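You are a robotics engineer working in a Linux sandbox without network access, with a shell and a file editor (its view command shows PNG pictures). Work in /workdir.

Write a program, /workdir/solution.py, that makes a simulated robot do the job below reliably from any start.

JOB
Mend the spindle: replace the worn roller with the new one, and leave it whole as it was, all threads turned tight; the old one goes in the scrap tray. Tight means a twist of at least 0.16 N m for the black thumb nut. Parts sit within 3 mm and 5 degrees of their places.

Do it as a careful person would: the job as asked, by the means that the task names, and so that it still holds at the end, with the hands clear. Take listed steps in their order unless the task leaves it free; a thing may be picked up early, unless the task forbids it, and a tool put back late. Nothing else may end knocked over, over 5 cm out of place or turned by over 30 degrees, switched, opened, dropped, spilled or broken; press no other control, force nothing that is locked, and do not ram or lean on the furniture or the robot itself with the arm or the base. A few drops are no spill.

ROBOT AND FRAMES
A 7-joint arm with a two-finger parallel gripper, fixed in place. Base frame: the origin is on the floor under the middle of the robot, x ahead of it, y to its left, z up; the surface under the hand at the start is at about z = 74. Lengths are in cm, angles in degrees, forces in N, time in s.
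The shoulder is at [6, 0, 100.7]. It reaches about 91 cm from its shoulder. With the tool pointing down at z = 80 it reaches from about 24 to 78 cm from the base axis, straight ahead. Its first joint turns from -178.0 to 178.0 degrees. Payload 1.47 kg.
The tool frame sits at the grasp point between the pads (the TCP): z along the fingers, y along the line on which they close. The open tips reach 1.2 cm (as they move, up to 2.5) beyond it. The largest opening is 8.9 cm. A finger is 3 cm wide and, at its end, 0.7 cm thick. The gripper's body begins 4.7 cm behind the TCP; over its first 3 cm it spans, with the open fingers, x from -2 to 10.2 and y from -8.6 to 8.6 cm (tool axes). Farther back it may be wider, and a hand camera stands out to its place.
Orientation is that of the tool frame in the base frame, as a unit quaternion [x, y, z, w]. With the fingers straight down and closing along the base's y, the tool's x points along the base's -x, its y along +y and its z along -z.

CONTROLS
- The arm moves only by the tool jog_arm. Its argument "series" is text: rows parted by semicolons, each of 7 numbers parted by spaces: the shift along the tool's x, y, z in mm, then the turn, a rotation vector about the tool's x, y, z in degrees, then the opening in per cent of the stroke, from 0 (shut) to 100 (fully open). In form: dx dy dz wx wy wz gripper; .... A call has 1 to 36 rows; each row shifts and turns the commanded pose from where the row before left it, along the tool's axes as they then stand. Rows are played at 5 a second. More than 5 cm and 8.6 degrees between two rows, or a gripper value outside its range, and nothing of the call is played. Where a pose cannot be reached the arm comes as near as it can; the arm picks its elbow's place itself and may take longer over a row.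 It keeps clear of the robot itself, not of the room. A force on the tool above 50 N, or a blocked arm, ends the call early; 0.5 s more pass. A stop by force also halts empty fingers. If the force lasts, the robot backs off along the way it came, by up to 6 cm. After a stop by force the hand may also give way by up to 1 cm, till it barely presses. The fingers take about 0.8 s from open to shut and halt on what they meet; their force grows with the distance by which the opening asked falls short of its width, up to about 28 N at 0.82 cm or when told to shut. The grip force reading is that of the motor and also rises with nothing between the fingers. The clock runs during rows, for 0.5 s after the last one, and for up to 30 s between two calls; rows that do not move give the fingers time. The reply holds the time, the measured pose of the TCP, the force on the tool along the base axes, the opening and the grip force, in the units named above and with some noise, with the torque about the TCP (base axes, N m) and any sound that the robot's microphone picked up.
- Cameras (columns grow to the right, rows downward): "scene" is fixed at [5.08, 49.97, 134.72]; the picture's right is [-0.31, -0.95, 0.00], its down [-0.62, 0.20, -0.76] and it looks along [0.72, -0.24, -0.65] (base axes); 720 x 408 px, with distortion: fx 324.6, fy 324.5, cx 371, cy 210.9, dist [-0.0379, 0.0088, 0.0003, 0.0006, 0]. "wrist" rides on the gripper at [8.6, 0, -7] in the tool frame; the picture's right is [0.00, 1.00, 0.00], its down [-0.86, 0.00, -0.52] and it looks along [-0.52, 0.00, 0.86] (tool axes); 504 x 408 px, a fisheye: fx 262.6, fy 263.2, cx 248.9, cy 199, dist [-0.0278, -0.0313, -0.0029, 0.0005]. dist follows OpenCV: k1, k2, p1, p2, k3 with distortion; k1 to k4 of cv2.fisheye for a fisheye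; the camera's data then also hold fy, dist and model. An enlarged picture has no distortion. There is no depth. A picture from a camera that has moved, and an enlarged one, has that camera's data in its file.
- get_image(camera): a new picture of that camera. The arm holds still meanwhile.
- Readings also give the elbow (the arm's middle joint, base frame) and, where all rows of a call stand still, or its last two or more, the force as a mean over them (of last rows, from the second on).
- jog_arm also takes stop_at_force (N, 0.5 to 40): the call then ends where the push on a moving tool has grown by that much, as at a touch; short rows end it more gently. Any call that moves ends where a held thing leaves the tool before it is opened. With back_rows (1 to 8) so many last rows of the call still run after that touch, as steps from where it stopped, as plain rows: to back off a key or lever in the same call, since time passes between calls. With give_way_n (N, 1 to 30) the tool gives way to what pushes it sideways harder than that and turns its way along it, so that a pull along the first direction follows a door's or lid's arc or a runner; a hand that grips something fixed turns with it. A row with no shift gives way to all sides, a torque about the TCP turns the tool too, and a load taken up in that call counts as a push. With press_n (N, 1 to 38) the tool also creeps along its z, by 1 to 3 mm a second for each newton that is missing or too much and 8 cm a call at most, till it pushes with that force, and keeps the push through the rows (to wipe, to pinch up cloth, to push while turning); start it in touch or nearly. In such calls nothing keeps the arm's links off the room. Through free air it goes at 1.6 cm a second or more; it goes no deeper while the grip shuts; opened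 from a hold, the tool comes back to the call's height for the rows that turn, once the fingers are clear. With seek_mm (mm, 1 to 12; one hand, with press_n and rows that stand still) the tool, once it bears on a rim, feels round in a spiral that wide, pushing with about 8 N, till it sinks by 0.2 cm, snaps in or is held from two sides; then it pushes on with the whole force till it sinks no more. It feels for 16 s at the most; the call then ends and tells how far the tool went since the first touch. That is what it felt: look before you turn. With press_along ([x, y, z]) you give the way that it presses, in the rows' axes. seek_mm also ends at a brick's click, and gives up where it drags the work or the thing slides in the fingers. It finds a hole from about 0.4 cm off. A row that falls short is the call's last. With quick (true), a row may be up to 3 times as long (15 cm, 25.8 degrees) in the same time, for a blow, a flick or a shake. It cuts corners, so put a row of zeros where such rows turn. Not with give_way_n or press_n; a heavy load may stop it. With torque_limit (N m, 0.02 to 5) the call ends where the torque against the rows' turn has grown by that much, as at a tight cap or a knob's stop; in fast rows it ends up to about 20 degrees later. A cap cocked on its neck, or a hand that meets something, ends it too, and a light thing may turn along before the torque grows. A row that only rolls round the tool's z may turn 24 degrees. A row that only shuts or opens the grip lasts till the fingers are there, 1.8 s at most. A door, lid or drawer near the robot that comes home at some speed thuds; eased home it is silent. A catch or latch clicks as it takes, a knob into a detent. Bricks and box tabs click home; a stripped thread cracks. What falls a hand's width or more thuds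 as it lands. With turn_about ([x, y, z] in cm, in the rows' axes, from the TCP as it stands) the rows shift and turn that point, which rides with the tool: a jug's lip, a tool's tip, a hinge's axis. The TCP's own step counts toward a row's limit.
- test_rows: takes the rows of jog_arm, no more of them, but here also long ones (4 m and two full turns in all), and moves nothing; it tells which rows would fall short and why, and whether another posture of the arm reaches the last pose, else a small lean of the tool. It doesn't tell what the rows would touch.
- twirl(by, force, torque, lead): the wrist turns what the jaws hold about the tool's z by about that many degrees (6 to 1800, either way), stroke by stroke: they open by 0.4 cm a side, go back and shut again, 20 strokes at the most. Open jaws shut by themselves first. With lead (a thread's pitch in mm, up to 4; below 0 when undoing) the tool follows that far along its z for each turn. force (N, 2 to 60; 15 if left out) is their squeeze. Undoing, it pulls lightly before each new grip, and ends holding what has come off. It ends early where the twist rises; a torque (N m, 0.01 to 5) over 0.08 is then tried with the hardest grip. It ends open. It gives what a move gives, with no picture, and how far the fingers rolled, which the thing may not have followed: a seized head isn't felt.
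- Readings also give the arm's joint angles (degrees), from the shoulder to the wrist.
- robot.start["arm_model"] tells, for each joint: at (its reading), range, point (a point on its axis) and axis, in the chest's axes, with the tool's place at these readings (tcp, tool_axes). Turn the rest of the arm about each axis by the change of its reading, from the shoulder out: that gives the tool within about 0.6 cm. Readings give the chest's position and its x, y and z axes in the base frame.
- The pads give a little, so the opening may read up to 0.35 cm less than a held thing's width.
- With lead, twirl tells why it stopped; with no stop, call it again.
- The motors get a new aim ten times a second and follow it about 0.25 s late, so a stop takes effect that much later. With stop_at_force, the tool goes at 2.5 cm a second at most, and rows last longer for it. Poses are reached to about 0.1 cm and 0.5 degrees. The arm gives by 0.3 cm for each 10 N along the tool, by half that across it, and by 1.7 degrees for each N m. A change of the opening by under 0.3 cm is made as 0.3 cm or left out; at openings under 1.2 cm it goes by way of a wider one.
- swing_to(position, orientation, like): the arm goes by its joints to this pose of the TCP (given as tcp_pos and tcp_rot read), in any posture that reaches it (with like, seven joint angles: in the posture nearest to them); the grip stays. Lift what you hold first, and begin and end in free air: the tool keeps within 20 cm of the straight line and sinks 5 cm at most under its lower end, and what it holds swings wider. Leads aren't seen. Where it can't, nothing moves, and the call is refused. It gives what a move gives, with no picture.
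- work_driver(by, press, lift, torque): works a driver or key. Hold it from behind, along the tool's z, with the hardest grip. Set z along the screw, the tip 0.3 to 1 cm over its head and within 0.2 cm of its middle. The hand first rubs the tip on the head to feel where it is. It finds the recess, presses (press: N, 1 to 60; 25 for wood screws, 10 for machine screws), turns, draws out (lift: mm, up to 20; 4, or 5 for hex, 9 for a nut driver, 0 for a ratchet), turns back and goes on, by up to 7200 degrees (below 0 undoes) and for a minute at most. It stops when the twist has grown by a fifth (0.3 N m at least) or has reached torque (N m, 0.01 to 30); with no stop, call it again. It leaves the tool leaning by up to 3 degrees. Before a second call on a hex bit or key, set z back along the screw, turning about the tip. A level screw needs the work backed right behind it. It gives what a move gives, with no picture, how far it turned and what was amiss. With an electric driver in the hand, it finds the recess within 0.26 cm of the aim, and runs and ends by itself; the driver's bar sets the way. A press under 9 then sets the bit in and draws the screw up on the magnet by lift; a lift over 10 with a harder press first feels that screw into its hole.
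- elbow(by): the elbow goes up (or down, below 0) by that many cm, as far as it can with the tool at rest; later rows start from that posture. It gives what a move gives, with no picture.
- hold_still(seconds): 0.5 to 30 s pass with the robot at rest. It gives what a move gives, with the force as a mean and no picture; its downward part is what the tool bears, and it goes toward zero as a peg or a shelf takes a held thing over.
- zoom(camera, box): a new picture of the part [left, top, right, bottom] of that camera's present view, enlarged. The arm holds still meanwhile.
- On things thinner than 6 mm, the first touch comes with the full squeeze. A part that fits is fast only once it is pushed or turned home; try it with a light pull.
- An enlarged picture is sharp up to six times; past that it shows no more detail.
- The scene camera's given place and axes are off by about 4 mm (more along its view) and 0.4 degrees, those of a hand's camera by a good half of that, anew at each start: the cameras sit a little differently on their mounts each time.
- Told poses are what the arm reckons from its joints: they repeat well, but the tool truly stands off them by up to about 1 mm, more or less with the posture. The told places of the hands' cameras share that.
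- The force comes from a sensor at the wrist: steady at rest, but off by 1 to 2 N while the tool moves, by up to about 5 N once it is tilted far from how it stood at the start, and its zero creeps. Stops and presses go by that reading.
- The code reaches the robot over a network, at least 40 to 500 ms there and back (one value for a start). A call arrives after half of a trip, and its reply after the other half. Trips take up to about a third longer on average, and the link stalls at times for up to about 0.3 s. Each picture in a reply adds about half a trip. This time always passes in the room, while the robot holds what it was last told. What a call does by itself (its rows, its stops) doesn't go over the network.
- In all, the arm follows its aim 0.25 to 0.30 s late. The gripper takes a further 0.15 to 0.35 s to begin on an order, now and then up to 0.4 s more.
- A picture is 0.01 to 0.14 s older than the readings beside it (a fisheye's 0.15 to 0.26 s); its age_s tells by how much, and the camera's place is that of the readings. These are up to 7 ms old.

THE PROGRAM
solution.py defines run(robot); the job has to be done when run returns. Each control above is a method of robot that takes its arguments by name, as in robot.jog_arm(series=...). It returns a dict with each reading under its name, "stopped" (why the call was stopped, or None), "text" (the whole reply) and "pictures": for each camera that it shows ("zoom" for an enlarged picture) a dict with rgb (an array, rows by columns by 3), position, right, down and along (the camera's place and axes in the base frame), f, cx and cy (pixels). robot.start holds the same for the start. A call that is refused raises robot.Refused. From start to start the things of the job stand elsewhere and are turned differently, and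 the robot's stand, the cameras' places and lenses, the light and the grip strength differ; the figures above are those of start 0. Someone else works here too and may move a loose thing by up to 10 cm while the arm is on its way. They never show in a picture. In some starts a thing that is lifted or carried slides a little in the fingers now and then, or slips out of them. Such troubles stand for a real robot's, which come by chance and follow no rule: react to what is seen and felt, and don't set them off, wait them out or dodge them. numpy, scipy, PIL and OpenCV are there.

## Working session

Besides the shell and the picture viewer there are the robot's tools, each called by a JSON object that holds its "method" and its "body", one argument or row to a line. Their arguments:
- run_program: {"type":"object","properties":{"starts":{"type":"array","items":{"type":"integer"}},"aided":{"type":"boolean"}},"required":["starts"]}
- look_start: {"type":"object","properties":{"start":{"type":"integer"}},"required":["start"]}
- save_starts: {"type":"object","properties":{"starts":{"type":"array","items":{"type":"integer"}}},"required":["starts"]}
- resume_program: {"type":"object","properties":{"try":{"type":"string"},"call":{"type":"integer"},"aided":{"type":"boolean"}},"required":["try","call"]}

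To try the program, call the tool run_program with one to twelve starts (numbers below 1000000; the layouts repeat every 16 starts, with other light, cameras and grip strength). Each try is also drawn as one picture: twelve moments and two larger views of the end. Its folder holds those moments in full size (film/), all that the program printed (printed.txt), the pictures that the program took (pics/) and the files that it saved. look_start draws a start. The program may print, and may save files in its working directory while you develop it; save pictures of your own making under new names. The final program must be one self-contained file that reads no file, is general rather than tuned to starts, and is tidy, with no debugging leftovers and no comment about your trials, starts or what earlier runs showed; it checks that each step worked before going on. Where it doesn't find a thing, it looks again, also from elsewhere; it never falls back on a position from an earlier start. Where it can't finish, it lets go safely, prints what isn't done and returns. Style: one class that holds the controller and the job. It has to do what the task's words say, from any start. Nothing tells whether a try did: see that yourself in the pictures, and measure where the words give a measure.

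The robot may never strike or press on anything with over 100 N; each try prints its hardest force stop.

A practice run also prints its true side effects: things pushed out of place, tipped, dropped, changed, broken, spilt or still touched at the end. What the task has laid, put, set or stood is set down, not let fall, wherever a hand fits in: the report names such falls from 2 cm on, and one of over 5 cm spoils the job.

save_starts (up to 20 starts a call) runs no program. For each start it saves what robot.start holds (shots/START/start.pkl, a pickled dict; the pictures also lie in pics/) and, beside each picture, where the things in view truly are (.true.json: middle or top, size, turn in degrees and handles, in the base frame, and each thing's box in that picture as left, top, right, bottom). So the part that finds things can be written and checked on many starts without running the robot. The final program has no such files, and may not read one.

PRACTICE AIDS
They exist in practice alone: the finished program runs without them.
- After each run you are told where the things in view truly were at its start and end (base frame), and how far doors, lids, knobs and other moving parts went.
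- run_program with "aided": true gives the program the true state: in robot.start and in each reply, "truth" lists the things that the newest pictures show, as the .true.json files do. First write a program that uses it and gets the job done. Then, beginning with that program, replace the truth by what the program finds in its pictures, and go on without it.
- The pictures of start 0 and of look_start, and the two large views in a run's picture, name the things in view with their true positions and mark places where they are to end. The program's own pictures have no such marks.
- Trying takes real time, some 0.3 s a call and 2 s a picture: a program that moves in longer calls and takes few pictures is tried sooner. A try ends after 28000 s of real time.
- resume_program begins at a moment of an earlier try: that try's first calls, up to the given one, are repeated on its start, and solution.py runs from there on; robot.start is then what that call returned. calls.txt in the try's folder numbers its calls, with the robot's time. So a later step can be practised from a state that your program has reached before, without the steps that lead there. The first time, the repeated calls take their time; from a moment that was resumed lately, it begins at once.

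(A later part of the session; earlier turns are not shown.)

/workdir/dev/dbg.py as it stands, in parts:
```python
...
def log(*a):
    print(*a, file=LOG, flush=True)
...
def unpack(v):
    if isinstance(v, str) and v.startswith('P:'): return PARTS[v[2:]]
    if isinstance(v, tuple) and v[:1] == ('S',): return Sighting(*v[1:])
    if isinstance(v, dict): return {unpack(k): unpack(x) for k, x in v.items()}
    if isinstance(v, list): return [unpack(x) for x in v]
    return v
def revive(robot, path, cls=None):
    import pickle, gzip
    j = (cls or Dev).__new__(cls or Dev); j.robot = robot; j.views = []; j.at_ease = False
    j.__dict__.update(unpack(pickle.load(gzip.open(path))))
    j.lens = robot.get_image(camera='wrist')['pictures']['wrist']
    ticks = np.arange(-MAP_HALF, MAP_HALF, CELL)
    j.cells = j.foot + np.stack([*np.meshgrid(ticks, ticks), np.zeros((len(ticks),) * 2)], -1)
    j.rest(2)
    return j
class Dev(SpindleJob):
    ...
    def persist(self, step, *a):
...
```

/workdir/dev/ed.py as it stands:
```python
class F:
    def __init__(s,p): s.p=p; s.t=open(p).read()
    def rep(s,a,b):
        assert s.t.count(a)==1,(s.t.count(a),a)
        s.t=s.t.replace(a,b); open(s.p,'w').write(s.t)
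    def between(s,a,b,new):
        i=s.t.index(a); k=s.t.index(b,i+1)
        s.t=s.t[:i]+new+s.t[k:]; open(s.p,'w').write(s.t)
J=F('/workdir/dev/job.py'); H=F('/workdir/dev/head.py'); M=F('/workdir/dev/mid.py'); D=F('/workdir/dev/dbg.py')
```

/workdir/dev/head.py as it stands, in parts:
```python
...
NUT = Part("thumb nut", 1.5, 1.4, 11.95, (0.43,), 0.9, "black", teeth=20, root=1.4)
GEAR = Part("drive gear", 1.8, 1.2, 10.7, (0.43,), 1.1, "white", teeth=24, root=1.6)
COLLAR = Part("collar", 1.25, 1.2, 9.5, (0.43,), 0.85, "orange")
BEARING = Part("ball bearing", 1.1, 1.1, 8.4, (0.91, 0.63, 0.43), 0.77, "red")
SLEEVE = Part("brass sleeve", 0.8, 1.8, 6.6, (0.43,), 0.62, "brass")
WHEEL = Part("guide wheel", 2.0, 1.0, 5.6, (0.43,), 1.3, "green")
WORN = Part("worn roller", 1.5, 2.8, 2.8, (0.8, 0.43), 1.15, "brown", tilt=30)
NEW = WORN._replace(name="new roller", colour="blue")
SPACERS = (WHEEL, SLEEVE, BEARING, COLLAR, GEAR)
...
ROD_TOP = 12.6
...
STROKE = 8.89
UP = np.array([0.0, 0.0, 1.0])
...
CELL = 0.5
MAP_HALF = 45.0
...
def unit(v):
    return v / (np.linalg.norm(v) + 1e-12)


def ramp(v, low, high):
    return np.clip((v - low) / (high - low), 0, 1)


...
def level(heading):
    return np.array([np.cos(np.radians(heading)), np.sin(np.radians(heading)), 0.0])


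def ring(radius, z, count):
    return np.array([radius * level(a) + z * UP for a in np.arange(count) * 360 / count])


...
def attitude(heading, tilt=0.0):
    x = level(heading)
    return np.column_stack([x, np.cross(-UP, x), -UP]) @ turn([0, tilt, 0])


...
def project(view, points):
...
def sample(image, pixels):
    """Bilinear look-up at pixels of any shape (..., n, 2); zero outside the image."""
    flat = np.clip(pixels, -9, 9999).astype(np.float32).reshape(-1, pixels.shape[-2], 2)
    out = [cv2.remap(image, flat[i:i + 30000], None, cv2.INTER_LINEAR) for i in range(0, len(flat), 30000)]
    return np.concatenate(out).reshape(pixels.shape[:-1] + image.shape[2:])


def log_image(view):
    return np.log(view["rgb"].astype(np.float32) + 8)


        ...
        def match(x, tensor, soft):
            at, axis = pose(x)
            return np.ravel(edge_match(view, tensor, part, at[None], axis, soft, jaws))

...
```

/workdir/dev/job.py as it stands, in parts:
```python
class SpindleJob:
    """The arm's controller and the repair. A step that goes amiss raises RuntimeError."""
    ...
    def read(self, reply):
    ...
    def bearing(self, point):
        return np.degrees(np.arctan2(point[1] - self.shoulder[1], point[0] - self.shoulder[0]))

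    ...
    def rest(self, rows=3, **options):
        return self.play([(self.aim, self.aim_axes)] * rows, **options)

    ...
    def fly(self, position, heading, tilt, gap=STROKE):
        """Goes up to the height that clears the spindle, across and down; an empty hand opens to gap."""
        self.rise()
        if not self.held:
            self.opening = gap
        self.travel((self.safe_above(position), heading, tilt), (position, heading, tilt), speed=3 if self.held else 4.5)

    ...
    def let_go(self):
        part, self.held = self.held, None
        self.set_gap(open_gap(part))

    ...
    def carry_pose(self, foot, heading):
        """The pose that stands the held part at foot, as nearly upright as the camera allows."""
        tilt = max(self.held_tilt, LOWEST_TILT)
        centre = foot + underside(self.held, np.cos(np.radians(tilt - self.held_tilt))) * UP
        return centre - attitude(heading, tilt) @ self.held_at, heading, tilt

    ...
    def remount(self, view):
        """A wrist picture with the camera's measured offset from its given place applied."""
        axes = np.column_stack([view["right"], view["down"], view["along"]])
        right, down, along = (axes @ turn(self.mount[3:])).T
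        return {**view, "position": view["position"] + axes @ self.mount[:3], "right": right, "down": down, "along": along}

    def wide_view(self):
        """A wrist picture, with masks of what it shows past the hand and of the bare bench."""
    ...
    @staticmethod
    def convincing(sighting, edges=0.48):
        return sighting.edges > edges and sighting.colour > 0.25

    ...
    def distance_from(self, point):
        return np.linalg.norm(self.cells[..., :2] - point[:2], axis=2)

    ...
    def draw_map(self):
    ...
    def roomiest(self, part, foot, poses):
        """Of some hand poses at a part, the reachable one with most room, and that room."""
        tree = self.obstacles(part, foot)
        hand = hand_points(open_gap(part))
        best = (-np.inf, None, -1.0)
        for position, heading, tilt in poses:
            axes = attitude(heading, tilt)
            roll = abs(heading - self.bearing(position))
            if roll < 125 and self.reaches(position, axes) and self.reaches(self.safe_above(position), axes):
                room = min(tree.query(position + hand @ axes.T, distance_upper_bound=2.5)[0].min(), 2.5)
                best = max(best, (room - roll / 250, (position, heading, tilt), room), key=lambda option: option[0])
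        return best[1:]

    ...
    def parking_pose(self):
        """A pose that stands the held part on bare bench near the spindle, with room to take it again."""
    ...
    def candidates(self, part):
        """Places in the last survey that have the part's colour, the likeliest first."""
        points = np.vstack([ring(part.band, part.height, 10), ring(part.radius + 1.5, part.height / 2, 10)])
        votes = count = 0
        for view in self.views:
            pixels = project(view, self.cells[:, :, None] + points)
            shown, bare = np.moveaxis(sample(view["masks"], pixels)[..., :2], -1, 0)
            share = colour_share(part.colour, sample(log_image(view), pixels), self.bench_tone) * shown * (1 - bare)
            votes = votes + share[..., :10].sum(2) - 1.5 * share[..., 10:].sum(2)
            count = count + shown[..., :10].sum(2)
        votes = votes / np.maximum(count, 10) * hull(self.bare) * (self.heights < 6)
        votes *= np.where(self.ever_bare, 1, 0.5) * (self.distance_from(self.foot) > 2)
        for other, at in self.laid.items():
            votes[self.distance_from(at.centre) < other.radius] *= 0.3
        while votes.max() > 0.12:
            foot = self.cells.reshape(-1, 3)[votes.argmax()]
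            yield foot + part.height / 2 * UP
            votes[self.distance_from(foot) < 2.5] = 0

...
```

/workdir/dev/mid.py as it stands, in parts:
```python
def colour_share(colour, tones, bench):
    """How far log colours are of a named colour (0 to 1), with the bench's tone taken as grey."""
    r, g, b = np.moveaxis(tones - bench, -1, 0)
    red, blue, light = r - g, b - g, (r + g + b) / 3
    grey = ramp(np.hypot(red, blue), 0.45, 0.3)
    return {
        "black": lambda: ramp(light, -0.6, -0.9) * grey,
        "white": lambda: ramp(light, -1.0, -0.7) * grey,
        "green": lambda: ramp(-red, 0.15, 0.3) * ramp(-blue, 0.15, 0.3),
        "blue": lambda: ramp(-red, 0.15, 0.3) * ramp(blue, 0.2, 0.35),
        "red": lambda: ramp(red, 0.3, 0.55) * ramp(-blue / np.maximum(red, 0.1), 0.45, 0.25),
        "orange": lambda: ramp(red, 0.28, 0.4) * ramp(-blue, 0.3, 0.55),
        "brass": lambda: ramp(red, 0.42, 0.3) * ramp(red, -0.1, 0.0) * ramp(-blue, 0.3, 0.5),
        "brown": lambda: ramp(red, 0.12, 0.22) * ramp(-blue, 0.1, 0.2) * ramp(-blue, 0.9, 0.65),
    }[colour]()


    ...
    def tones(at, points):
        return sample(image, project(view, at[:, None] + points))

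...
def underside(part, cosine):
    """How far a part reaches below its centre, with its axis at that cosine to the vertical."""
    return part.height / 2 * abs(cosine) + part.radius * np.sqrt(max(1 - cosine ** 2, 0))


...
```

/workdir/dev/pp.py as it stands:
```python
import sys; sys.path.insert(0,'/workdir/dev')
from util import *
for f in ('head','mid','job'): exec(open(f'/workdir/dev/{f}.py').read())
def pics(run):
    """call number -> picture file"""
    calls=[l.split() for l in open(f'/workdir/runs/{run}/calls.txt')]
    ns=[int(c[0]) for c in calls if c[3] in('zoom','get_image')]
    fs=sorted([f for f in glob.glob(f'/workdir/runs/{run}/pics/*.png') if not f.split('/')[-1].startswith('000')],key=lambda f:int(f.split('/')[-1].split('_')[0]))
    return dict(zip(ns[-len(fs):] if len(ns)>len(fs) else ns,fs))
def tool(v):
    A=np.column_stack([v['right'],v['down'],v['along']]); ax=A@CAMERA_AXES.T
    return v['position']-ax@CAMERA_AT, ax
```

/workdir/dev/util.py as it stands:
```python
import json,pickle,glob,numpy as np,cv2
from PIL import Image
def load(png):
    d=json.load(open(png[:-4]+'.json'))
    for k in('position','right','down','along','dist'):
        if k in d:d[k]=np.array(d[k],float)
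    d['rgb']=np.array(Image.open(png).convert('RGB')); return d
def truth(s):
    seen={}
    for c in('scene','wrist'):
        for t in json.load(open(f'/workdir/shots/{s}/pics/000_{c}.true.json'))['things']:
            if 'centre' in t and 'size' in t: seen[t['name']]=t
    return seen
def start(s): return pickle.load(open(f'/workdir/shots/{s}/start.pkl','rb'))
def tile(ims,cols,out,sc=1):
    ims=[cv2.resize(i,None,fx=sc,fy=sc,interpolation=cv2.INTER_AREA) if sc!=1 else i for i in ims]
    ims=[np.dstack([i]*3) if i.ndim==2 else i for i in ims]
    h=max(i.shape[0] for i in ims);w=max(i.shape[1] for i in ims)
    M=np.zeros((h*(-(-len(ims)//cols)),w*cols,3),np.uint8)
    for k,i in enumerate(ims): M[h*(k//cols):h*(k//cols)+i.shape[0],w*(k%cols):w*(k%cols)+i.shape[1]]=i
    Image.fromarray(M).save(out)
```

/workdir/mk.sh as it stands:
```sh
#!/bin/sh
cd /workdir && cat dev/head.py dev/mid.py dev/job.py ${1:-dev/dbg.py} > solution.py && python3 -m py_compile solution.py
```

View /tmp/b.png

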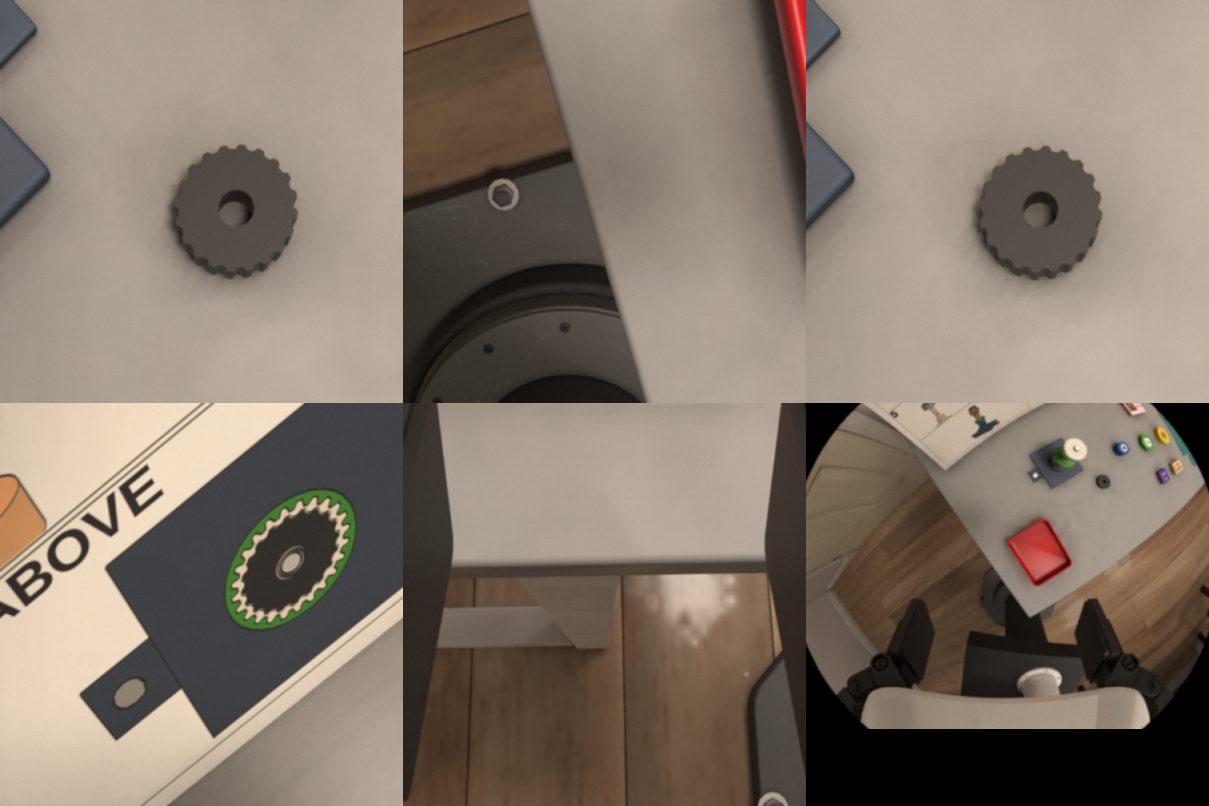

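```bash
cd /workdir && cat > dev/t3.py <<'E'
import sys; sys.path.insert(0,'/workdir/dev')
from pp import *
import re,os,gzip
PP={p.name:p for p in (NUT,*SPACERS,WORN,NEW)}
rows=[]
for run in sorted(r for r in os.listdir('runs') if r.startswith(tuple(sys.argv[1:]))):
    L=open(f'runs/{run}/log.txt').read().split('\n'); p=pics(run); done=set()
    fs=sorted(glob.glob(f'runs/{run}/state_*.gz'),key=lambda f:int(f.split('_')[-1][:-3])); st=pickle.load(gzip.open(fs[-1]))
    s=SpindleJob.__new__(SpindleJob); s.mount=st['mount']
    for i,l in enumerate(L):
        m=re.match(r'\s+\[(\d+)\] t\d+ sight (.*?) c\[(.*?)\] d\[(.*?)\] ax\[(.*?)\] e([\d.]+)',l)
        if not m or m[1] in done or int(m[1])<25: continue
        done.add(m[1]); part=PP[m[2]]; centre=np.array(m[3].split(),float); axis=unit(np.array(m[5].split(),float))
        if float(m[6])<0.55 and not (part is GEAR and float(m[6])>0.28): continue
        view=s.remount(load(p.get(int(m[1])-1) or p[int(m[1])-2]))
        eye = unit(view["position"] - centre); face = axis if axis @ eye > 0 else -axis; u = unit(np.cross(face, eye))
        c, s_, _ = ring(1, 0, 24).T[..., None]
        patches = np.array([face * part.height / 2 + part.band * (c * u + s_ * np.cross(face, u)), part.radius * (np.cross(u, face) + 0.4 * c * u) + 0.3 * part.height * s_ * face])
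        t=sample(log_image(view), project(view, centre + patches))-st['bench_tone']
        rows.append(dict(run=run,n=int(m[1]),part=part.name,t=t,cos=face@eye,e=float(m[6]),z=centre[2]))
pickle.dump(rows,open('/tmp/tones.pkl','wb'))
E
python3 dev/t3.py 016 017 && cat > dev/t4.py <<'E'
import sys; sys.path.insert(0,'/workdir/dev')
from pp import *
np.set_printoptions(precision=2,suppress=True,linewidth=200)
rows=pickle.load(open('/tmp/tones.pkl','rb')); PP=(NUT,*SPACERS,WORN,NEW)
for p in PP:
    R=[r for r in rows if r['part']==p.name]
    print(p.name,len(R),'edges',np.percentile([r['e'] for r in R if r['z']<77],[0,5,50]))
    for k,nm in enumerate(('face','flank')):
        T=np.array([np.median(r['t'][k],0) for r in R if k==0 or r['cos']<0.92])
        f=np.array([T[:,0]-T[:,1],T[:,2]-T[:,1],T.mean(1)])
        print('   ',nm,*[f'{n} {np.percentile(x,[0,5,50,95,100])}' for n,x in zip(('red','blue','light'),f)])
    S=np.array([[colour_share(q.colour,r['t'][[True,r['cos']<0.92]],0).mean(1).max() for q in PP] for r in R])
    print('    own min',np.sort(S[:,PP.index(p)])[:4],'others 90%',{q.colour:round(float(x),2) for q,x in zip(PP,np.percentile(S,90,axis=0)) if x>0.1 and q!=p})
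E
python3 dev/t4.py
```

```text
thumb nut 121 edges [0.56 0.6  0.77]
    face red [-0.04 -0.03  0.02  0.05  0.07] blue [-0.08 -0.03 -0.    0.03  0.04] light [-2.18 -2.08 -1.54 -0.67 -0.53]
    flank red [-0.06 -0.04  0.02  0.05  0.09] blue [-0.08 -0.06 -0.03  0.01  0.04] light [-1.87 -1.65 -1.39 -1.12 -0.97]
    own min [0.   0.   0.01 0.02] others 90% {}
guide wheel 91 edges [0.8  0.81 0.84]
    face red [-0.73 -0.68 -0.58 -0.41 -0.33] blue [-0.99 -0.96 -0.78 -0.53 -0.33] light [-1.52 -1.42 -1.09 -0.67 -0.45]
    flank red [-0.66 -0.63 -0.54 -0.37 -0.26] blue [-0.84 -0.81 -0.74 -0.47 -0.38] light [-1.68 -1.44 -0.85 -0.64 -0.57]
    own min [1. 1. 1. 1.] others 90% {}
brass sleeve 90 edges [0.8  0.81 0.84]
    face red [0.15 0.17 0.24 0.26 0.28] blue [-0.94 -0.91 -0.84 -0.77 -0.67] light [-1.25 -1.19 -0.98 -0.26  0.22]
    flank red [-0.3  -0.25  0.2   0.23  0.24] blue [-1.65 -1.46 -0.79 -0.65 -0.61] light [-1.47 -1.42 -0.9  -0.48 -0.34]
    own min [0.75 0.75 0.75 0.75] others 90% {'green': 0.44, 'white': 0.21, 'brown': 0.78}
ball bearing 90 edges [0.69 0.7  0.82]
    face red [0.97 1.11 1.28 1.42 1.46] blue [-0.05  0.02  0.07  0.11  0.16] light [-2.11 -1.96 -1.48 -0.78 -0.65]
    flank red [-0.09 -0.06 -0.01  0.03  0.04] blue [-0.03 -0.03 -0.    0.02  0.03] light [-1.05 -0.85 -0.3  -0.07  0.03]
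    own min [0.79 0.79 0.79 0.79] others 90% {'black': 0.58, 'white': 1.0}
collar 93 edges [0.84 0.85 0.87]
    face red [0.32 0.45 0.57 0.65 0.68] blue [-1.17 -1.13 -0.72 -0.36 -0.26] light [-1.61 -1.44 -1.02 -0.42 -0.11]
    flank red [0.46 0.52 0.59 0.62 0.64] blue [-0.89 -0.83 -0.75 -0.53 -0.52] light [-1.53 -1.27 -0.68 -0.45 -0.39]
    own min [0.94 0.94 0.98 0.99] others 90% {'brown': 1.0}
drive gear 99 edges [0.39 0.42 0.82]
    face red [-0.05 -0.04  0.03  0.05  0.06] blue [-0.1  -0.09 -0.07 -0.04 -0.01] light [-0.78 -0.65 -0.28  0.25  0.59]
    flank red [-0.02 -0.    0.05  0.21  1.29] blue [-0.15 -0.14 -0.11 -0.06  0.02] light [-1.41 -1.05 -0.31 -0.01  0.14]
    own min [0.93 0.97 0.98 0.98] others 90% {'black': 0.85, 'orange': 0.13, 'brown': 0.18}
worn roller 60 edges [0.83 0.83 0.86]
    face red [0.14 0.19 0.26 0.27 0.3 ] blue [-0.34 -0.29 -0.27 -0.21 -0.19] light [-1.06 -0.89 -0.46 -0.25 -0.2 ]Traceback (most recent call last):
  File "/workdir/dev/t4.py", line 10, in <module>
    f=np.array([T[:,0]-T[:,1],T[:,2]-T[:,1],T.mean(1)])
                ~^^^^^
IndexError: too many indices for array: array is 1-dimensional, but 2 were indexed
```

```bash
cd /workdir && cat > /tmp/e.py <<'E'
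import sys; sys.path.insert(0,'/workdir/dev')
from ed import *
M.rep("ramp(light, -0.6, -0.9) * grey","ramp(light, -0.3, -0.5) * grey")
J.rep("def convincing(sighting, edges=0.48):","def convincing(sighting, edges=0.62):")
J.rep('''                room = min(tree.query(position + hand @ axes.T, distance_upper_bound=2.5)[0].min(), 2.5)
                best = max(best, (room - roll / 250, (position, heading, tilt), room), key=lambda option: option[0])
''','''                points = position + hand @ axes.T
                room, room_above = (min(tree.query(points + rise * UP, distance_upper_bound=2.5)[0].min(), 2.5)
                                    for rise in (0, 4))
                if room_above > 0.5 and room - roll / 250 > best[0]:
                    best = (room - roll / 250, (position, heading, tilt), room)
''')
E
python3 /tmp/e.py; grep -n "STEP" runs/017_start28/log.txt; cat dev/x3.py; cat runs/017_start28/printed.txt
```

```text
1:[1] t0 STEP find_spindle
2:[4] t5 STEP measure_spindle
10:[21] t43 STEP look_over_bench
12:[30] t58 STEP strip thumb nut
20:[50] t238 STEP strip drive gear
24:[67] t274 STEP strip collar
28:[84] t311 STEP strip ball bearing
32:[101] t345 STEP strip brass sleeve
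36:[118] t383 STEP strip guide wheel
40:[135] t423 STEP scrap
45:[157] t475 STEP put_on new roller
53:[175] t513 STEP put_on guide wheel
61:[193] t551 STEP put_on brass sleeve
69:[211] t587 STEP put_on ball bearing
77:[229] t622 STEP put_on collar
85:[247] t655 STEP put_on drive gear
93:[265] t697 STEP screw_on
108:[306] t871 STEP scrap
110:[311] t878 STEP withdraw

def run(robot):
    j = Dev(robot); j.find_spindle(); j.measure_spindle()
    h = j.bearing(j.foot) + 60
    j.opening = open_gap(NUT)
    p = grip_position(NUT, j.foot + NUT.seat * UP, h, 0)
    j.travel((p + 3 * UP, h, 0), (p, h, 0))
    j.twirl(by=-120, lead=-PITCH_MM)
    j.twirl(by=720, lead=PITCH_MM, torque=TIGHT)
    log(j.reply['text'][-500:])
    j.set_gap(open_gap(NUT)); j.sight_on_rod(NUT)
    j.travel((j.aim, h, 0))
    j.set_gap(0); j.rest(4); log('twist0', j.twist, j.force, j.stance())
    h0 = np.degrees(np.arctan2(j.axes[1, 0], j.axes[0, 0]))
    for i in range(26):
        a = 0.5 if i < 6 else 2 if i < 16 else 8
        j.play([(j.aim, j.aim_axes @ turn([0, 0, a]))] * 3)
        log(i, round(h0 - np.degrees(np.arctan2(j.axes[1, 0], j.axes[0, 0])), 1), j.twist, j.gap, j.reply['text'][-120:] if 'crack' in j.reply['text'] else '')
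    j.set_gap(open_gap(NUT))
    j.fly(j.lookout(15, 0), j.bearing(j.foot), 15)
The spindle is mended.
```

```bash
cd /workdir && cat > dev/x4.py <<'E'
def drop(j, part, direction, off, height=1.5):
    h = j.bearing(j.foot)
    j.fly(*j.carry_pose(j.foot + off * level(h + direction) + (ROD_TOP + height) * UP, h))
    log(f'DROP {part.name} dir {direction} off {off}')
    j.lost_at[part] = j.tcp
    j.let_go(); j.rest(10)
def run(robot):
    j = revive(robot, '/workdir/runs/017_start28/state_157.gz')
    try:
        for part, direction, off in PLAN:
            j.persist(j.take, part)
            drop(j, part, direction, off)
            j.persist(j.take, part)
            log('RECOVERED', part.name, j.held_tilt)
    except RuntimeError as e:
        print('FAILED', e)
    j.persist(j.withdraw)
E
(cat dev/dbg.py dev/x4.py; echo "PLAN=[(NEW,180,0.9),(SLEEVE,90,0.7),(COLLAR,-90,1.0),(NUT,0,1.2)]") > /tmp/tail.py && ./mk.sh /tmp/tail.py
```

```text
(no output)
```

{"method": "resume_program", "body": {
  "try": "017_start28",
  "call": 156
}}

```text
start 28: the program ran to its end; ended at 762 s after 161 calls; force stops 0; side effects: feed roller on the floor; picture: runs/018_start28/film.png
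truly, at the start (base frame, cm): new roller middle [71.0, 1.8, 75.4], turned -33.0 degrees; green guide wheel middle [67.2, 10.6, 80.1], turned -45.0 degrees; brass sleeve middle [67.2, 10.6, 81.5], turned -45.0 degrees; ball bearing middle [67.2, 10.6, 82.9], turned -45.0 degrees; orange collar middle [67.2, 10.6, 84.1], turned -45.0 degrees; white drive gear middle [67.2, 10.6, 85.3], turned -45.0 degrees; black thumb nut middle [67.2, 10.6, 86.7], turned -45.0 degrees; worn roller middle [67.2, 10.6, 78.2], turned -45.0 degrees; scrap tray top [49.1, 10.3, 74.4], turned -45.0 degrees
truly, at the end (base frame, cm): green guide wheel middle [56.2, 22.1, 74.5], turned -76.0 degrees; brass sleeve middle [57.7, 6.6, 74.9], turned -93.0 degrees; ball bearing middle [65.7, -1.0, 74.5], turned -56.0 degrees; orange collar middle [58.8, 16.1, 74.6], turned -53.0 degrees; white drive gear middle [63.6, 20.1, 74.6], turned 54.0 degrees; black thumb nut middle [61.1, 2.6, 74.7], turned -38.0 degrees; worn roller middle [49.2, 10.4, 75.8], turned -87.0 degrees; scrap tray top [49.2, 10.3, 74.4], turned -45.0 degrees; scrap tray middle [49.2, 10.3, 75.2], turned -45.0 degrees; feed spindle leaflet middle [84.8, 22.9, 87.3], turned -49.0 degrees
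truly, parts that move: door lever turns from 0 (shut) to 40 (open) degrees: -0 at the start, -0 to -0 on the way, -0 at the end
Trying again: the new roller was not found.
Trying again: the new roller was not found.
Trying again: the new roller was not found.
Trying again: the new roller was not found.
Trying again: the new roller was not found.
Trying again: the new roller was not found.
Trying again: the new roller was not found.
FAILED the new roller was not found
```

```bash
cd /workdir && cat > dev/x4.py <<'E'
def topple(j, part, lean, roll):
    foot, (pos, h, t) = j.parking_pose()
    h = j.bearing(foot) + roll
    t = j.held_tilt + lean
    centre = foot + (underside(part, np.cos(np.radians(lean))) + 0.9) * UP
    j.fly(centre - attitude(h, t) @ j.held_at, h, t)
    log(f'TOPPLE {part.name} at', foot)
    j.lost_at[part] = j.tcp
    j.let_go(); j.rest(10)
def run(robot):
    j = revive(robot, '/workdir/runs/017_start28/state_157.gz')
    try:
        for part, lean, roll in PLAN:
            j.persist(j.take, part)
            topple(j, part, lean, roll)
            j.persist(j.put_on, part)
            log('RECOVERED', part.name, j.held_tilt)
    except RuntimeError as e:
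        print('FAILED', e)
    j.persist(j.withdraw)
E
(cat dev/dbg.py dev/x4.py; echo "PLAN=[(NEW,-55,0),(WHEEL,50,0),(SLEEVE,55,20),(BEARING,65,0)]") > /tmp/tail.py && ./mk.sh /tmp/tail.py
```

```text
(no output)
```

{"method": "resume_program", "body": {
  "try": "017_start28",
  "call": 156
}}

```text
start 28: the program ran to its end; ended at 1268 s after 321 calls; force stops 0; side effects: none; picture: runs/019_start28/film.png
truly, at the start (base frame, cm): new roller middle [71.0, 1.8, 75.4], turned -33.0 degrees; green guide wheel middle [67.2, 10.6, 80.1], turned -45.0 degrees; brass sleeve middle [67.2, 10.6, 81.5], turned -45.0 degrees; ball bearing middle [67.2, 10.6, 82.9], turned -45.0 degrees; orange collar middle [67.2, 10.6, 84.1], turned -45.0 degrees; white drive gear middle [67.2, 10.6, 85.3], turned -45.0 degrees; black thumb nut middle [67.2, 10.6, 86.7], turned -45.0 degrees; worn roller middle [67.2, 10.6, 78.2], turned -45.0 degrees; scrap tray top [49.1, 10.3, 74.4], turned -45.0 degrees
truly, at the end (base frame, cm): new roller middle [67.1, 10.6, 78.2], turned -49.0 degrees; green guide wheel middle [67.2, 10.6, 80.1], turned -30.0 degrees; brass sleeve middle [67.2, 10.6, 81.5], turned 42.0 degrees; ball bearing middle [70.1, 0.6, 75.0], turned -81.0 degrees; orange collar middle [58.8, 16.1, 74.6], turned -53.0 degrees; white drive gear middle [63.6, 20.1, 74.6], turned 54.0 degrees; black thumb nut middle [61.1, 2.6, 74.7], turned -38.0 degrees; worn roller middle [49.2, 10.4, 75.8], turned -87.0 degrees; scrap tray top [49.2, 10.3, 74.4], turned -45.0 degrees; scrap tray middle [49.2, 10.3, 75.2], turned -45.0 degrees; feed spindle leaflet middle [84.8, 22.9, 87.3], turned -49.0 degrees
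truly, parts that move: teal box inner wall turns from 90 (shut) to 0 (open) degrees: 0 at the start, 0 to 0 on the way, 0 at the end
Trying again: the ball bearing is no longer where it was.
Trying again: the ball bearing is no longer where it was.
Trying again: the ball bearing is no longer where it was.
Trying again: the ball bearing is no longer where it was.
Trying again: the ball bearing is no longer where it was.
Trying again: the ball bearing is no longer where it was.
Trying again: the ball bearing is no longer where it was.
FAILED the ball bearing is no longer where it was
```

```bash
cd /workdir && cut -c1-150 $(ls -d runs/* | tail -1)/log.txt | head -120
```

```text
[3] t476 STEP take new roller
  room 2.3 at [70.72  1.16 77.08] roll 60 tilt 30
  [5] t481 sight new roller c[70.97  1.78 75.33] d[-0.05  0.05  0.04] ax[0. 0. 1.] e0.86 col1.00
  [8] t486 sight new roller c[70.94  1.79 75.36] d[-0.04  0.01  0.03] ax[0. 0. 1.] e0.86 col1.00
  room 1.6 at [54.14  1.84 77.08] roll -30 tilt 30
TOPPLE new roller at [54.64  1.57 73.96]
[16] t506 STEP put_on new roller
  [25] t521 sight new roller c[54.6   1.14 77.7 ] d[-1.04 -0.43  2.34] ax[0. 0. 1.] e0.29 col0.83
  [25] t521 sight new roller c[55.85  1.56 75.37] d[ 0.21 -0.01  0.01] ax[-0.18 -0.28  0.94] e0.33 col1.00
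  [25] t521 sight new roller c[55.62  1.19 75.39] d[-0.02 -0.38 -0.07] ax[1.   0.05 0.  ] e0.84 col1.00
  room 0.2 at [54.57  1.14 76.82] roll 2 tilt 55
  room 0.3 at [54.65  1.14 77.02] roll 2 tilt 42
  room 1.1 at [55.62  1.19 76.66] roll 2 tilt 0
  [27] t528 sight new roller c[56.52  1.28 75.34] d[ 0.9   0.08 -0.05] ax[0. 0. 1.] e0.25 col0.79
  [27] t528 sight new roller c[55.29  1.2  75.03] d[-0.34  0.   -0.36] ax[-0.33  0.06  0.94] e0.29 col1.00
  [27] t528 sight new roller c[55.58  1.24 75.36] d[-0.04  0.04 -0.14] ax[1.   0.05 0.  ] e0.82 col1.00
  [30] t536 sight new roller c[55.01  1.62 75.25] d[-0.57  0.39 -0.11] ax[0. 0. 1.] e0.23 col0.62
  [30] t536 sight new roller c[55.57  1.22 75.33] d[-0.01 -0.02 -0.03] ax[0.15 0.17 0.97] e0.31 col0.85
  [30] t536 sight new roller c[55.57  1.24 75.39] d[-0.01 -0.   -0.07] ax[1.   0.05 0.  ] e0.83 col1.00
  room 1.4 at [70.87  0.59 77.1 ] roll -120 tilt -25
  [42] t566 sight new roller c[71.87  2.35 75.32] d[ 0.74  1.28 -0.04] ax[0. 0. 1.] e0.25 col0.50
  [42] t566 sight new roller c[72.01  2.59 75.35] d[ 0.87  1.52 -0.01] ax[0.07 0.48 0.87] e0.37 col0.83
  [42] t566 sight new roller c[71.5   1.65 75.32] d[ 0.36  0.58 -0.14] ax[0.48 0.87 0.  ] e0.86 col1.00
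  room 0.4 at [70.99  0.72 76.82] roll 60 tilt 55
  room 1.1 at [71.03  0.8  77.02] roll 60 tilt 42
  [46] t583 sight new roller c[71.42  1.66 74.92] d[-0.08  0.01 -0.4 ] ax[0. 0. 1.] e0.18 col1.00
  [46] t583 sight new roller c[71.56  1.71 75.27] d[ 0.06  0.06 -0.05] ax[-0.12 -0.03  0.99] e0.31 col1.00
  [46] t583 sight new roller c[71.5   1.66 75.36] d[ 0.    0.01 -0.07] ax[0.49 0.87 0.  ] e0.86 col1.00
  [49] t590 sight new roller c[71.81  1.55 75.32] d[ 0.31 -0.1  -0.04] ax[0. 0. 1.] e0.20 col0.85
  [49] t590 sight new roller c[71.74  1.11 75.38] d[ 0.23 -0.55  0.02] ax[0.01 0.32 0.95] e0.27 col0.88
  [49] t590 sight new roller c[71.49  1.67 75.37] d[-0.01  0.01 -0.09] ax[0.49 0.87 0.  ] e0.90 col1.00
  room 1.0 at [71.46 -0.05 77.35] roll -74 tilt -25
  room 2.2 at [72.59  1.04 77.35] roll -119 tilt -25
  [61] t622 sight new roller c[72.83  1.53 75.33] d[-0.3  -0.54 -0.03] ax[0. 0. 1.] e0.89 col1.00
  room 2.1 at [72.28  1.2  77.08] roll 30 tilt 30
  [65] t634 sight new roller c[72.85  1.52 75.34] d[ 0.01 -0.01  0.01] ax[0. 0. 1.] e0.88 col1.00
  [68] t639 sight new roller c[72.83  1.52 75.35] d[-0.02  0.    0.01] ax[0. 0. 1.] e0.88 col1.00
  [74] t650 sight new roller c[67.2  10.61 90.52] d[ 0.01 -0.   -0.01] ax[ 0.01 -0.    1.  ] e0.88 col1.00
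  held [-0.37  0.01  1.8 ] 30
  slide_on height 2.79 seat 2.8 F [-0.2  0.5  1. ] miss [-0.05 -0.03 -0.04]
  [81] t667 sight new roller c[67.09 10.61 78.13] d[-0.05  0.04 -0.03] ax[0. 0. 1.] e0.69 col0.88
RECOVERED new roller 30
[81] t667 STEP take guide wheel
  room 1.8 at [56.11 22.1  76.58] roll -45 tilt 0
  [84] t674 sight guide wheel c[56.13 22.08 74.42] d[ 0.02 -0.02  0.02] ax[0. 0. 1.] e0.85 col1.00
  [87] t678 sight guide wheel c[56.12 22.1  74.45] d[-0.02  0.01  0.04] ax[0. 0. 1.] e0.86 col1.00
  room 2.2 at [71.66  1.1  76.57] roll 60 tilt 0
TOPPLE guide wheel at [71.64  1.07 73.96]
[95] t697 STEP put_on guide wheel
  [104] t713 sight guide wheel c[73.9   1.11 74.37] d[ 0.26  0.03 -0.09] ax[0. 0. 1.] e0.80 col1.00
  room 2.5 at [73.9   1.11 76.58] roll -15 tilt 0
  [106] t716 sight guide wheel c[73.81  1.11 74.43] d[-0.09  0.    0.07] ax[0. 0. 1.] e0.83 col1.00
  [109] t721 sight guide wheel c[73.82  1.1  74.46] d[ 0.01 -0.01  0.02] ax[0. 0. 1.] e0.86 col1.00
  [115] t732 sight guide wheel c[67.2  10.56 89.49] d[ 0.05 -0.01 -0.05] ax[-0. -0.  1.] e0.78 col1.00
  held [0.05 0.02 2.19] 0
  slide_on height 5.55 seat 5.6 F [-2.3  0.1  5.5] miss [0.03 0.   0.03]
  [121] t747 sight guide wheel c[67.14 10.6  80.03] d[-0.    0.03 -0.03] ax[0. 0. 1.] e0.74 col1.00
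RECOVERED guide wheel 0
[121] t747 STEP take brass sleeve
  room 2.2 at [57.59  6.57 76.71] roll -45 tilt 0
  [124] t754 sight brass sleeve c[57.64  6.54 74.87] d[ 0.05 -0.03 -0.04] ax[0. 0. 1.] e0.84 col1.00
  [127] t758 sight brass sleeve c[57.61  6.53 74.88] d[-0.03 -0.01 -0.1 ] ax[0. 0. 1.] e0.88 col1.00
  room 1.0 at [55.17  2.57 76.73] roll 0 tilt 0
  room 1.8 at [57.66 21.55 76.73] roll -75 tilt 0
TOPPLE brass sleeve at [57.64 21.57 73.96]
[135] t779 STEP put_on brass sleeve
  [144] t795 sight brass sleeve c[56.64 21.82 73.71] d[-0.5   0.75 -1.25] ax[0. 0. 1.] e0.41 col0.60
  [144] t795 sight brass sleeve c[56.87 21.55 74.88] d[-0.27  0.48 -0.08] ax[0.09 0.13 0.99] e0.46 col0.97
  [144] t795 sight brass sleeve c[56.89 21.54 74.63] d[-0.25  0.47 -0.23] ax[0.74 0.67 0.  ] e0.80 col0.92
  room 0.2 at [55.97 20.72 76.85] roll 19 tilt 55
  room 0.1 at [56.27 20.98 77.06] roll 19 tilt 42
  room 0.8 at [56.89 21.54 76.71] roll 19 tilt 0
  room 0.5 at [56.64 21.32 77.11] roll 19 tilt 25
  [146] t801 sight brass sleeve c[56.53 21.26 74.23] d[-0.36 -0.28 -0.5 ] ax[0. 0. 1.] e0.44 col1.00
  [146] t801 sight brass sleeve c[57.82 22.42 73.87] d[ 0.93  0.88 -0.86] ax[-0.42 -0.39  0.82] e0.59 col1.00
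  [146] t801 sight brass sleeve c[56.82 21.52 74.7 ] d[-0.07 -0.02  0.07] ax[0.74 0.67 0.  ] e0.85 col1.00
  [149] t808 sight brass sleeve c[56.87 21.61 74.8 ] d[0.05 0.09 0.  ] ax[0. 0. 1.] e0.38 col0.70
  [149] t808 sight brass sleeve c[56.4  21.07 73.81] d[-0.42 -0.45 -0.99] ax[0.12 0.21 0.97] e0.47 col0.80
  [149] t808 sight brass sleeve c[56.81 21.49 74.72] d[-0.01 -0.02  0.02] ax[0.74 0.67 0.  ] e0.86 col1.00
  room 1.5 at [58.18  5.86 76.9 ] roll -59 tilt -25
  [161] t836 sight brass sleeve c[58.23  5.81 74.16] d[ 0.59 -0.76 -0.8 ] ax[0. 0. 1.] e0.51 col1.00
  [161] t836 sight brass sleeve c[56.71  7.81 74.71] d[-0.93  1.24 -0.25] ax[-0.33  0.31  0.89] e0.59 col0.84
  [161] t836 sight brass sleeve c[57.44  6.85 74.69] d[-0.2   0.28 -0.17] ax[-0.61  0.79  0.  ] e0.83 col1.00
  room 0.1 at [56.69  7.82 76.85] roll -61 tilt 55
  room 1.3 at [57.95  6.19 77.06] roll 121 tilt 42
  [165] t852 sight brass sleeve c[57.19  7.33 74.71] d[-0.25  0.48 -0.07] ax[0. 0. 1.] e0.36 col0.67
  [165] t852 sight brass sleeve c[57.48  7.25 74.22] d[ 0.04  0.4  -0.57] ax[0.06 0.02 1.  ] e0.43 col0.69
  [165] t852 sight brass sleeve c[57.42  6.87 74.83] d[-0.02  0.02  0.14] ax[-0.61  0.79  0.  ] e0.81 col0.94
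  [168] t858 sight brass sleeve c[57.22  7.32 74.97] d[-0.2   0.46  0.04] ax[0. 0. 1.] e0.41 col0.60
  [168] t858 sight brass sleeve c[57.46  6.92 74.64] d[ 0.04  0.05 -0.29] ax[ 0.19 -0.21  0.96] e0.52 col0.90
  [168] t858 sight brass sleeve c[57.48  6.89 74.82] d[ 0.06  0.02 -0.01] ax[-0.62  0.79  0.  ] e0.81 col0.81
  room 1.2 at [58.69  5.19 76.73] roll -58 tilt -25
  room 1.1 at [71.12 -0.59 76.73] roll -74 tilt -25
  room 1.4 at [57.72  4.36 76.73] roll -29 tilt -25
  [180] t889 sight brass sleeve c[56.52  4.8  74.83] d[ 0.38 -0.27 -0.13] ax[0. 0. 1.] e0.84 col1.00
  room 2.1 at [56.52  4.8  76.71] roll -45 tilt 0
  [183] t895 sight brass sleeve c[56.57  4.8  74.82] d[ 0.05 -0.   -0.11] ax[0. 0. 1.] e0.84 col1.00
  [186] t900 sight brass sleeve c[56.56  4.77 74.89] d[-0.01 -0.02 -0.03] ax[0. 0. 1.] e0.88 col1.00
  [192] t911 sight brass sleeve c[67.07 10.63 89.88] d[-0.06 -0.03 -0.07] ax[-0. -0.  1.] e0.88 col1.00
  held [0.02 0.02 1.8 ] 0
  slide_on height 6.67 seat 6.6 F [-0.3  0.5  1.3] miss [-0.    0.02  0.01]
  [198] t925 sight brass sleeve c[67.12 10.55 81.43] d[-0.02 -0.02 -0.03] ax[0. 0. 1.] e0.70 col0.79
RECOVERED brass sleeve 0
[198] t925 STEP take ball bearing
  room 2.5 at [65.69 -0.98 76.71] roll -30 tilt 0
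  [201] t931 sight ball bearing c[65.66 -0.98 74.47] d[-0.03  0.   -0.05] ax[0. 0. 1.] e0.74 col1.00
  [204] t936 sight ball bearing c[65.69 -0.98 74.5 ] d[0.03 0.   0.03] ax[0. 0. 1.] e0.86 col1.00
  room 1.9 at [70.65  1.07 76.76] roll -15 tilt 0
TOPPLE ball bearing at [70.64  1.07 73.96]
[212] t955 STEP put_on ball bearing
  [221] t971 sight ball bearing c[55.27 11.01 74.38] d[ 0.13 -0.06 -0.13] ax[0. 0. 1.] e0.25 col1.00
  [221] t971 sight ball bearing c[54.17 10.11 77.56] d[-0.97 -0.96  3.05] ax[ 0.6  -0.77  0.19] e0.64 col1.00
  [221] t971 sight ball bearing c[55.36  9.34 75.15] d[ 0.22 -1.73  0.09] ax[-0.71  0.71  0.  ] e0.63 col0.00
  room 0.2 at [53.53 10.93 79.35] roll -65 tilt 55
  room 0.2 at [53.68 10.74 79.56] roll -65 tilt 42
  room 0.1 at [54.17 10.11 79.21] roll -64 tilt 0
  room 0.2 at [53.83 10.54 79.6 ] roll -64 tilt 25
  [223] t979 sight ball bearing c[54.65 11.02 75.08] d[ 0.48  0.91 -0.03] ax[0. 0. 1.] e0.30 col1.00
  [223] t979 sight ball bearing c[54.69 11.07 75.18] d[0.52 0.96 0.07] ax[-0.11 -0.12  0.99] e0.35 col1.00
  [223] t979 sight ball bearing c[ 42.07   0.58 -31.11] d[ -12.1    -9.53 -106.77] ax[-0.7   0.71  0.  ] e0.81 col1.00
```

```bash
cd /workdir && cat dev/m2.py; ls runs/019_start28/pics | wc -l; grep -c . runs/019_start28/calls.txt; grep -E "get_image" runs/019_start28/calls.txt | tail -28 | head -10; ls runs/019_start28 | head -30
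```

```text
import sys; sys.path.insert(0,'/workdir/dev')
from util import *
for f in ('head','mid','job'): exec(open(f'/workdir/dev/{f}.py').read())
import time
class R: pass
ims=[]
for s in (0,1,4,6,7,10,11,15):
    t=truth(s); foot=np.array([*t['black thumb nut']['centre'][:2],74.])
    r=R(); r.start=start(s); j=SpindleJob(r); j.foot=foot
    ticks=np.arange(-MAP_HALF,MAP_HALF,CELL)
    j.cells=foot+np.stack([*np.meshgrid(ticks,ticks),np.zeros((len(ticks),)*2)],-1)
    v=load(f'/workdir/runs/010_start{s}/pics/004_wrist.png')
    around = np.vstack([ring(radius, 0, 60) for radius in (7.5, 9, 11)])
    j.bench_tone=np.median(sample(log_image(v),project(v,foot+around)),0)
    for n in (4,6,9):
        v=load(f'/workdir/runs/010_start{s}/pics/00{n}_wrist.png')
        r.get_image=lambda camera:{'pictures':{'wrist':v}}
        A=np.column_stack([v['right'],v['down'],v['along']]); j.axes=A@CAMERA_AXES.T; j.tcp=v['position']-j.axes@CAMERA_AT
        j.views.append(j.wide_view())
    t0=time.time(); j.draw_map(); j.ever_bare=j.bare
    c=list(itertools.islice(j.candidates(NEW),3)); t1=time.time()
    j.laid[NEW]=Sighting(np.array(t['new roller']['centre']),UP,0,0)
    foot2=j.laid[NEW].centre-1.4*UP
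    j.on_rod=[]
    pose,room=j.roomiest(NEW,foot2,[(grip_position(NEW,foot2,h,30),h,30) for h in j.headings(foot2)])
    t2=time.time()
    im=np.zeros(j.bare.shape+(3,),np.uint8); im[j.bare]=(90,90,90); im[j.heights>0]=(0,90,160); im[j.heights==3]=(200,60,60)
    m=j.heights>3; im[m]=np.stack([j.heights[m]*9,j.heights[m]*9,0*j.heights[m]],-1)
    im=cv2.resize(im,None,fx=2.5,fy=2.5,interpolation=cv2.INTER_NEAREST)
    P=lambda p:tuple(int(x) for x in ((p[:2]-foot[:2]+MAP_HALF)/CELL+.5)*2.5)
    j.on_rod=[WORN,*SPACERS]
    for p in (NUT,*SPACERS[::-1]):
        j.held=p; j.held_tilt=0; j.held_at=np.array([0,0,tip_depth(2*p.radius)+.2-p.height/2])
        f,ps=j.parking_pose(); j.laid[p]=Sighting(f+p.height/2*UP,UP,0,0)
        cv2.circle(im,P(f),int(p.radius*5),(0,255,0),1); cv2.line(im,P(f),P(f+2*level(ps[1])),(0,255,0),1)
    cv2.line(im,P(foot2),P(foot2+4*level(pose[1])),(255,255,255),1)
    if j.tray is not None: cv2.circle(im,P(j.tray),3,(255,255,255),-1)
    print(s,'cand',np.round([x[:2]-foot2[:2] for x in c],1).tolist(),'roll',round(pose[1]-j.bearing(pose[0])),'room %.1f'%room,'tray',None if j.tray is None else j.tray.round(1), t.get('scrap tray',{}).get('centre'),'%.1f %.1f %.1f'%(t1-t0,t2-t1,time.time()-t2))
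    ims.append(im[::-1])
tile(ims,4,'/workdir/pics/a.png')
200
477
295 788.2 s get_image
297 790.8 s get_image
310 822.1 s get_image
329 875.6 s get_image
370 961.6 s get_image
372 964.1 s get_image
374 966.7 s get_image
381 989.0 s get_image
383 991.6 s get_image
385 994.2 s get_image
calls.txt
film
film.png
log.txt
pics
printed.txt
solution.py
state_121.gz
state_135.gz
state_16.gz
state_198.gz
state_212.gz
state_223.gz
state_236.gz
state_251.gz
state_266.gz
state_279.gz
state_294.gz
state_3.gz
state_307.gz
state_320.gz
state_81.gz
state_95.gz
```

```bash
cd /workdir && cat > dev/m3.py <<'E'
import sys; sys.path.insert(0,'/workdir/dev')
from pp import *
src=open('dev/dbg.py').read(); exec(src[src.index('PARTS ='):src.index('def revive')])
import gzip
class R: pass
CASES=[('019_start28',212,156,BEARING,(70.1,0.6)),('019_start28',16,156,NEW,(55.6,1.2)),('019_start28',135,156,SLEEVE,(56.9,21.5)),('019_start28',95,156,WHEEL,(73.9,1.1)),
 ('017_start29',46,0,NUT,(59.2,.4)),('017_start20',248,0,GEAR,(62.3,10.8)),('017_start23',253,0,GEAR,(45.2,45.2)),('016_start3',168,0,NEW,(52.1,-52.4)),('016_start3',257,0,COLLAR,(62.6,-24.8)),('016_start8',280,0,GEAR,(67.4,-13.4))]
for run,n,off,part,true in CASES:
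    j=SpindleJob.__new__(SpindleJob); j.__dict__.update(unpack(pickle.load(gzip.open(f'runs/{run}/state_{n}.gz')))); r=j.robot=R()
    ticks=np.arange(-MAP_HALF,MAP_HALF,CELL); j.cells=j.foot+np.stack([*np.meshgrid(ticks,ticks),np.zeros((len(ticks),)*2)],-1)
    p=pics(run); fs=[p[k] for k in sorted(p) if k>=n+off and 'wrist' in p[k]][:3]; j.views=[]; j.gap=STROKE
    for f in fs:
        v=load(f); r.get_image=lambda camera:{'pictures':{'wrist':v}}; j.tcp,j.axes=tool(v); j.views.append(j.wide_view())
    j.draw_map()
    print(run,part.name,[round(float(np.linalg.norm(c[:2]-true)),1) for c in itertools.islice(j.candidates(part),8)])
E
python3 dev/m3.py; cat > /tmp/e.py <<'E'
import sys; sys.path.insert(0,'/workdir/dev')
from ed import *
J.rep('''            share = colour_share(part.colour, sample(log_image(view), pixels), self.bench_tone) * shown * (1 - bare)
''','''            colour = colour_share(part.colour, sample(log_image(view), pixels), self.bench_tone)
            share = (0.3 + 0.7 * colour) * shown * (1 - bare)
''')
J.rep("np.where(self.ever_bare, 1, 0.5)","np.where(self.ever_bare, 1, 0.4)")
J.rep("votes[self.distance_from(at.centre) < other.radius] *= 0.3","votes[self.distance_from(at.centre) < other.radius + 0.5] *= 0.3")
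E
python3 /tmp/e.py; echo; python3 dev/m3.py
```

```text
019_start28 ball bearing [18.3, 28.4, 21.8, 19.2, 25.3, 26.6, 22.5, 19.2]
019_start28 new roller [0.4]
019_start28 brass sleeve [0.5, 45.7, 50.0, 42.8]
019_start28 guide wheel [0.3, 14.3, 11.8, 13.4]
017_start29 thumb nut [0.2, 23.1, 25.7, 38.8, 52.7, 14.2, 7.2, 10.0]
017_start20 drive gear [0.3, 48.5, 57.2, 40.8, 23.6, 42.5, 45.2, 14.9]
017_start23 drive gear [0.5, 50.7, 50.5, 30.0, 33.0, 14.5, 39.2, 13.6]
016_start3 new roller [2.6, 0.1]
016_start3 collar [0.2]
016_start8 drive gear [0.4, 27.7, 36.8, 21.9, 26.8, 25.5, 38.4, 9.4]

019_start28 ball bearing [0.5, 18.3, 18.9, 21.8, 28.4, 25.3]
019_start28 new roller [0.4, 47.6, 31.5, 49.5, 44.2, 41.3, 10.9, 25.2]
019_start28 brass sleeve [0.5, 45.7, 53.5, 39.5, 61.1, 25.8, 54.9, 50.0]
019_start28 guide wheel [0.3, 13.9, 11.4]
017_start29 thumb nut [0.2, 23.1, 38.8, 21.2, 21.7, 25.7, 28.9, 15.9]
017_start20 drive gear [0.3, 48.5, 40.8, 42.5, 45.2, 21.9, 16.3, 12.0]
017_start23 drive gear [0.5, 50.7, 30.0, 51.1, 12.3, 18.7, 14.5, 33.0]
016_start3 new roller [2.6, 0.1, 17.9, 25.2, 32.5, 24.8, 13.6, 21.7]
016_start3 collar [0.2, 20.3]
016_start8 drive gear [0.4, 26.2, 28.3, 26.8, 6.2, 21.9, 36.8, 18.8]
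```

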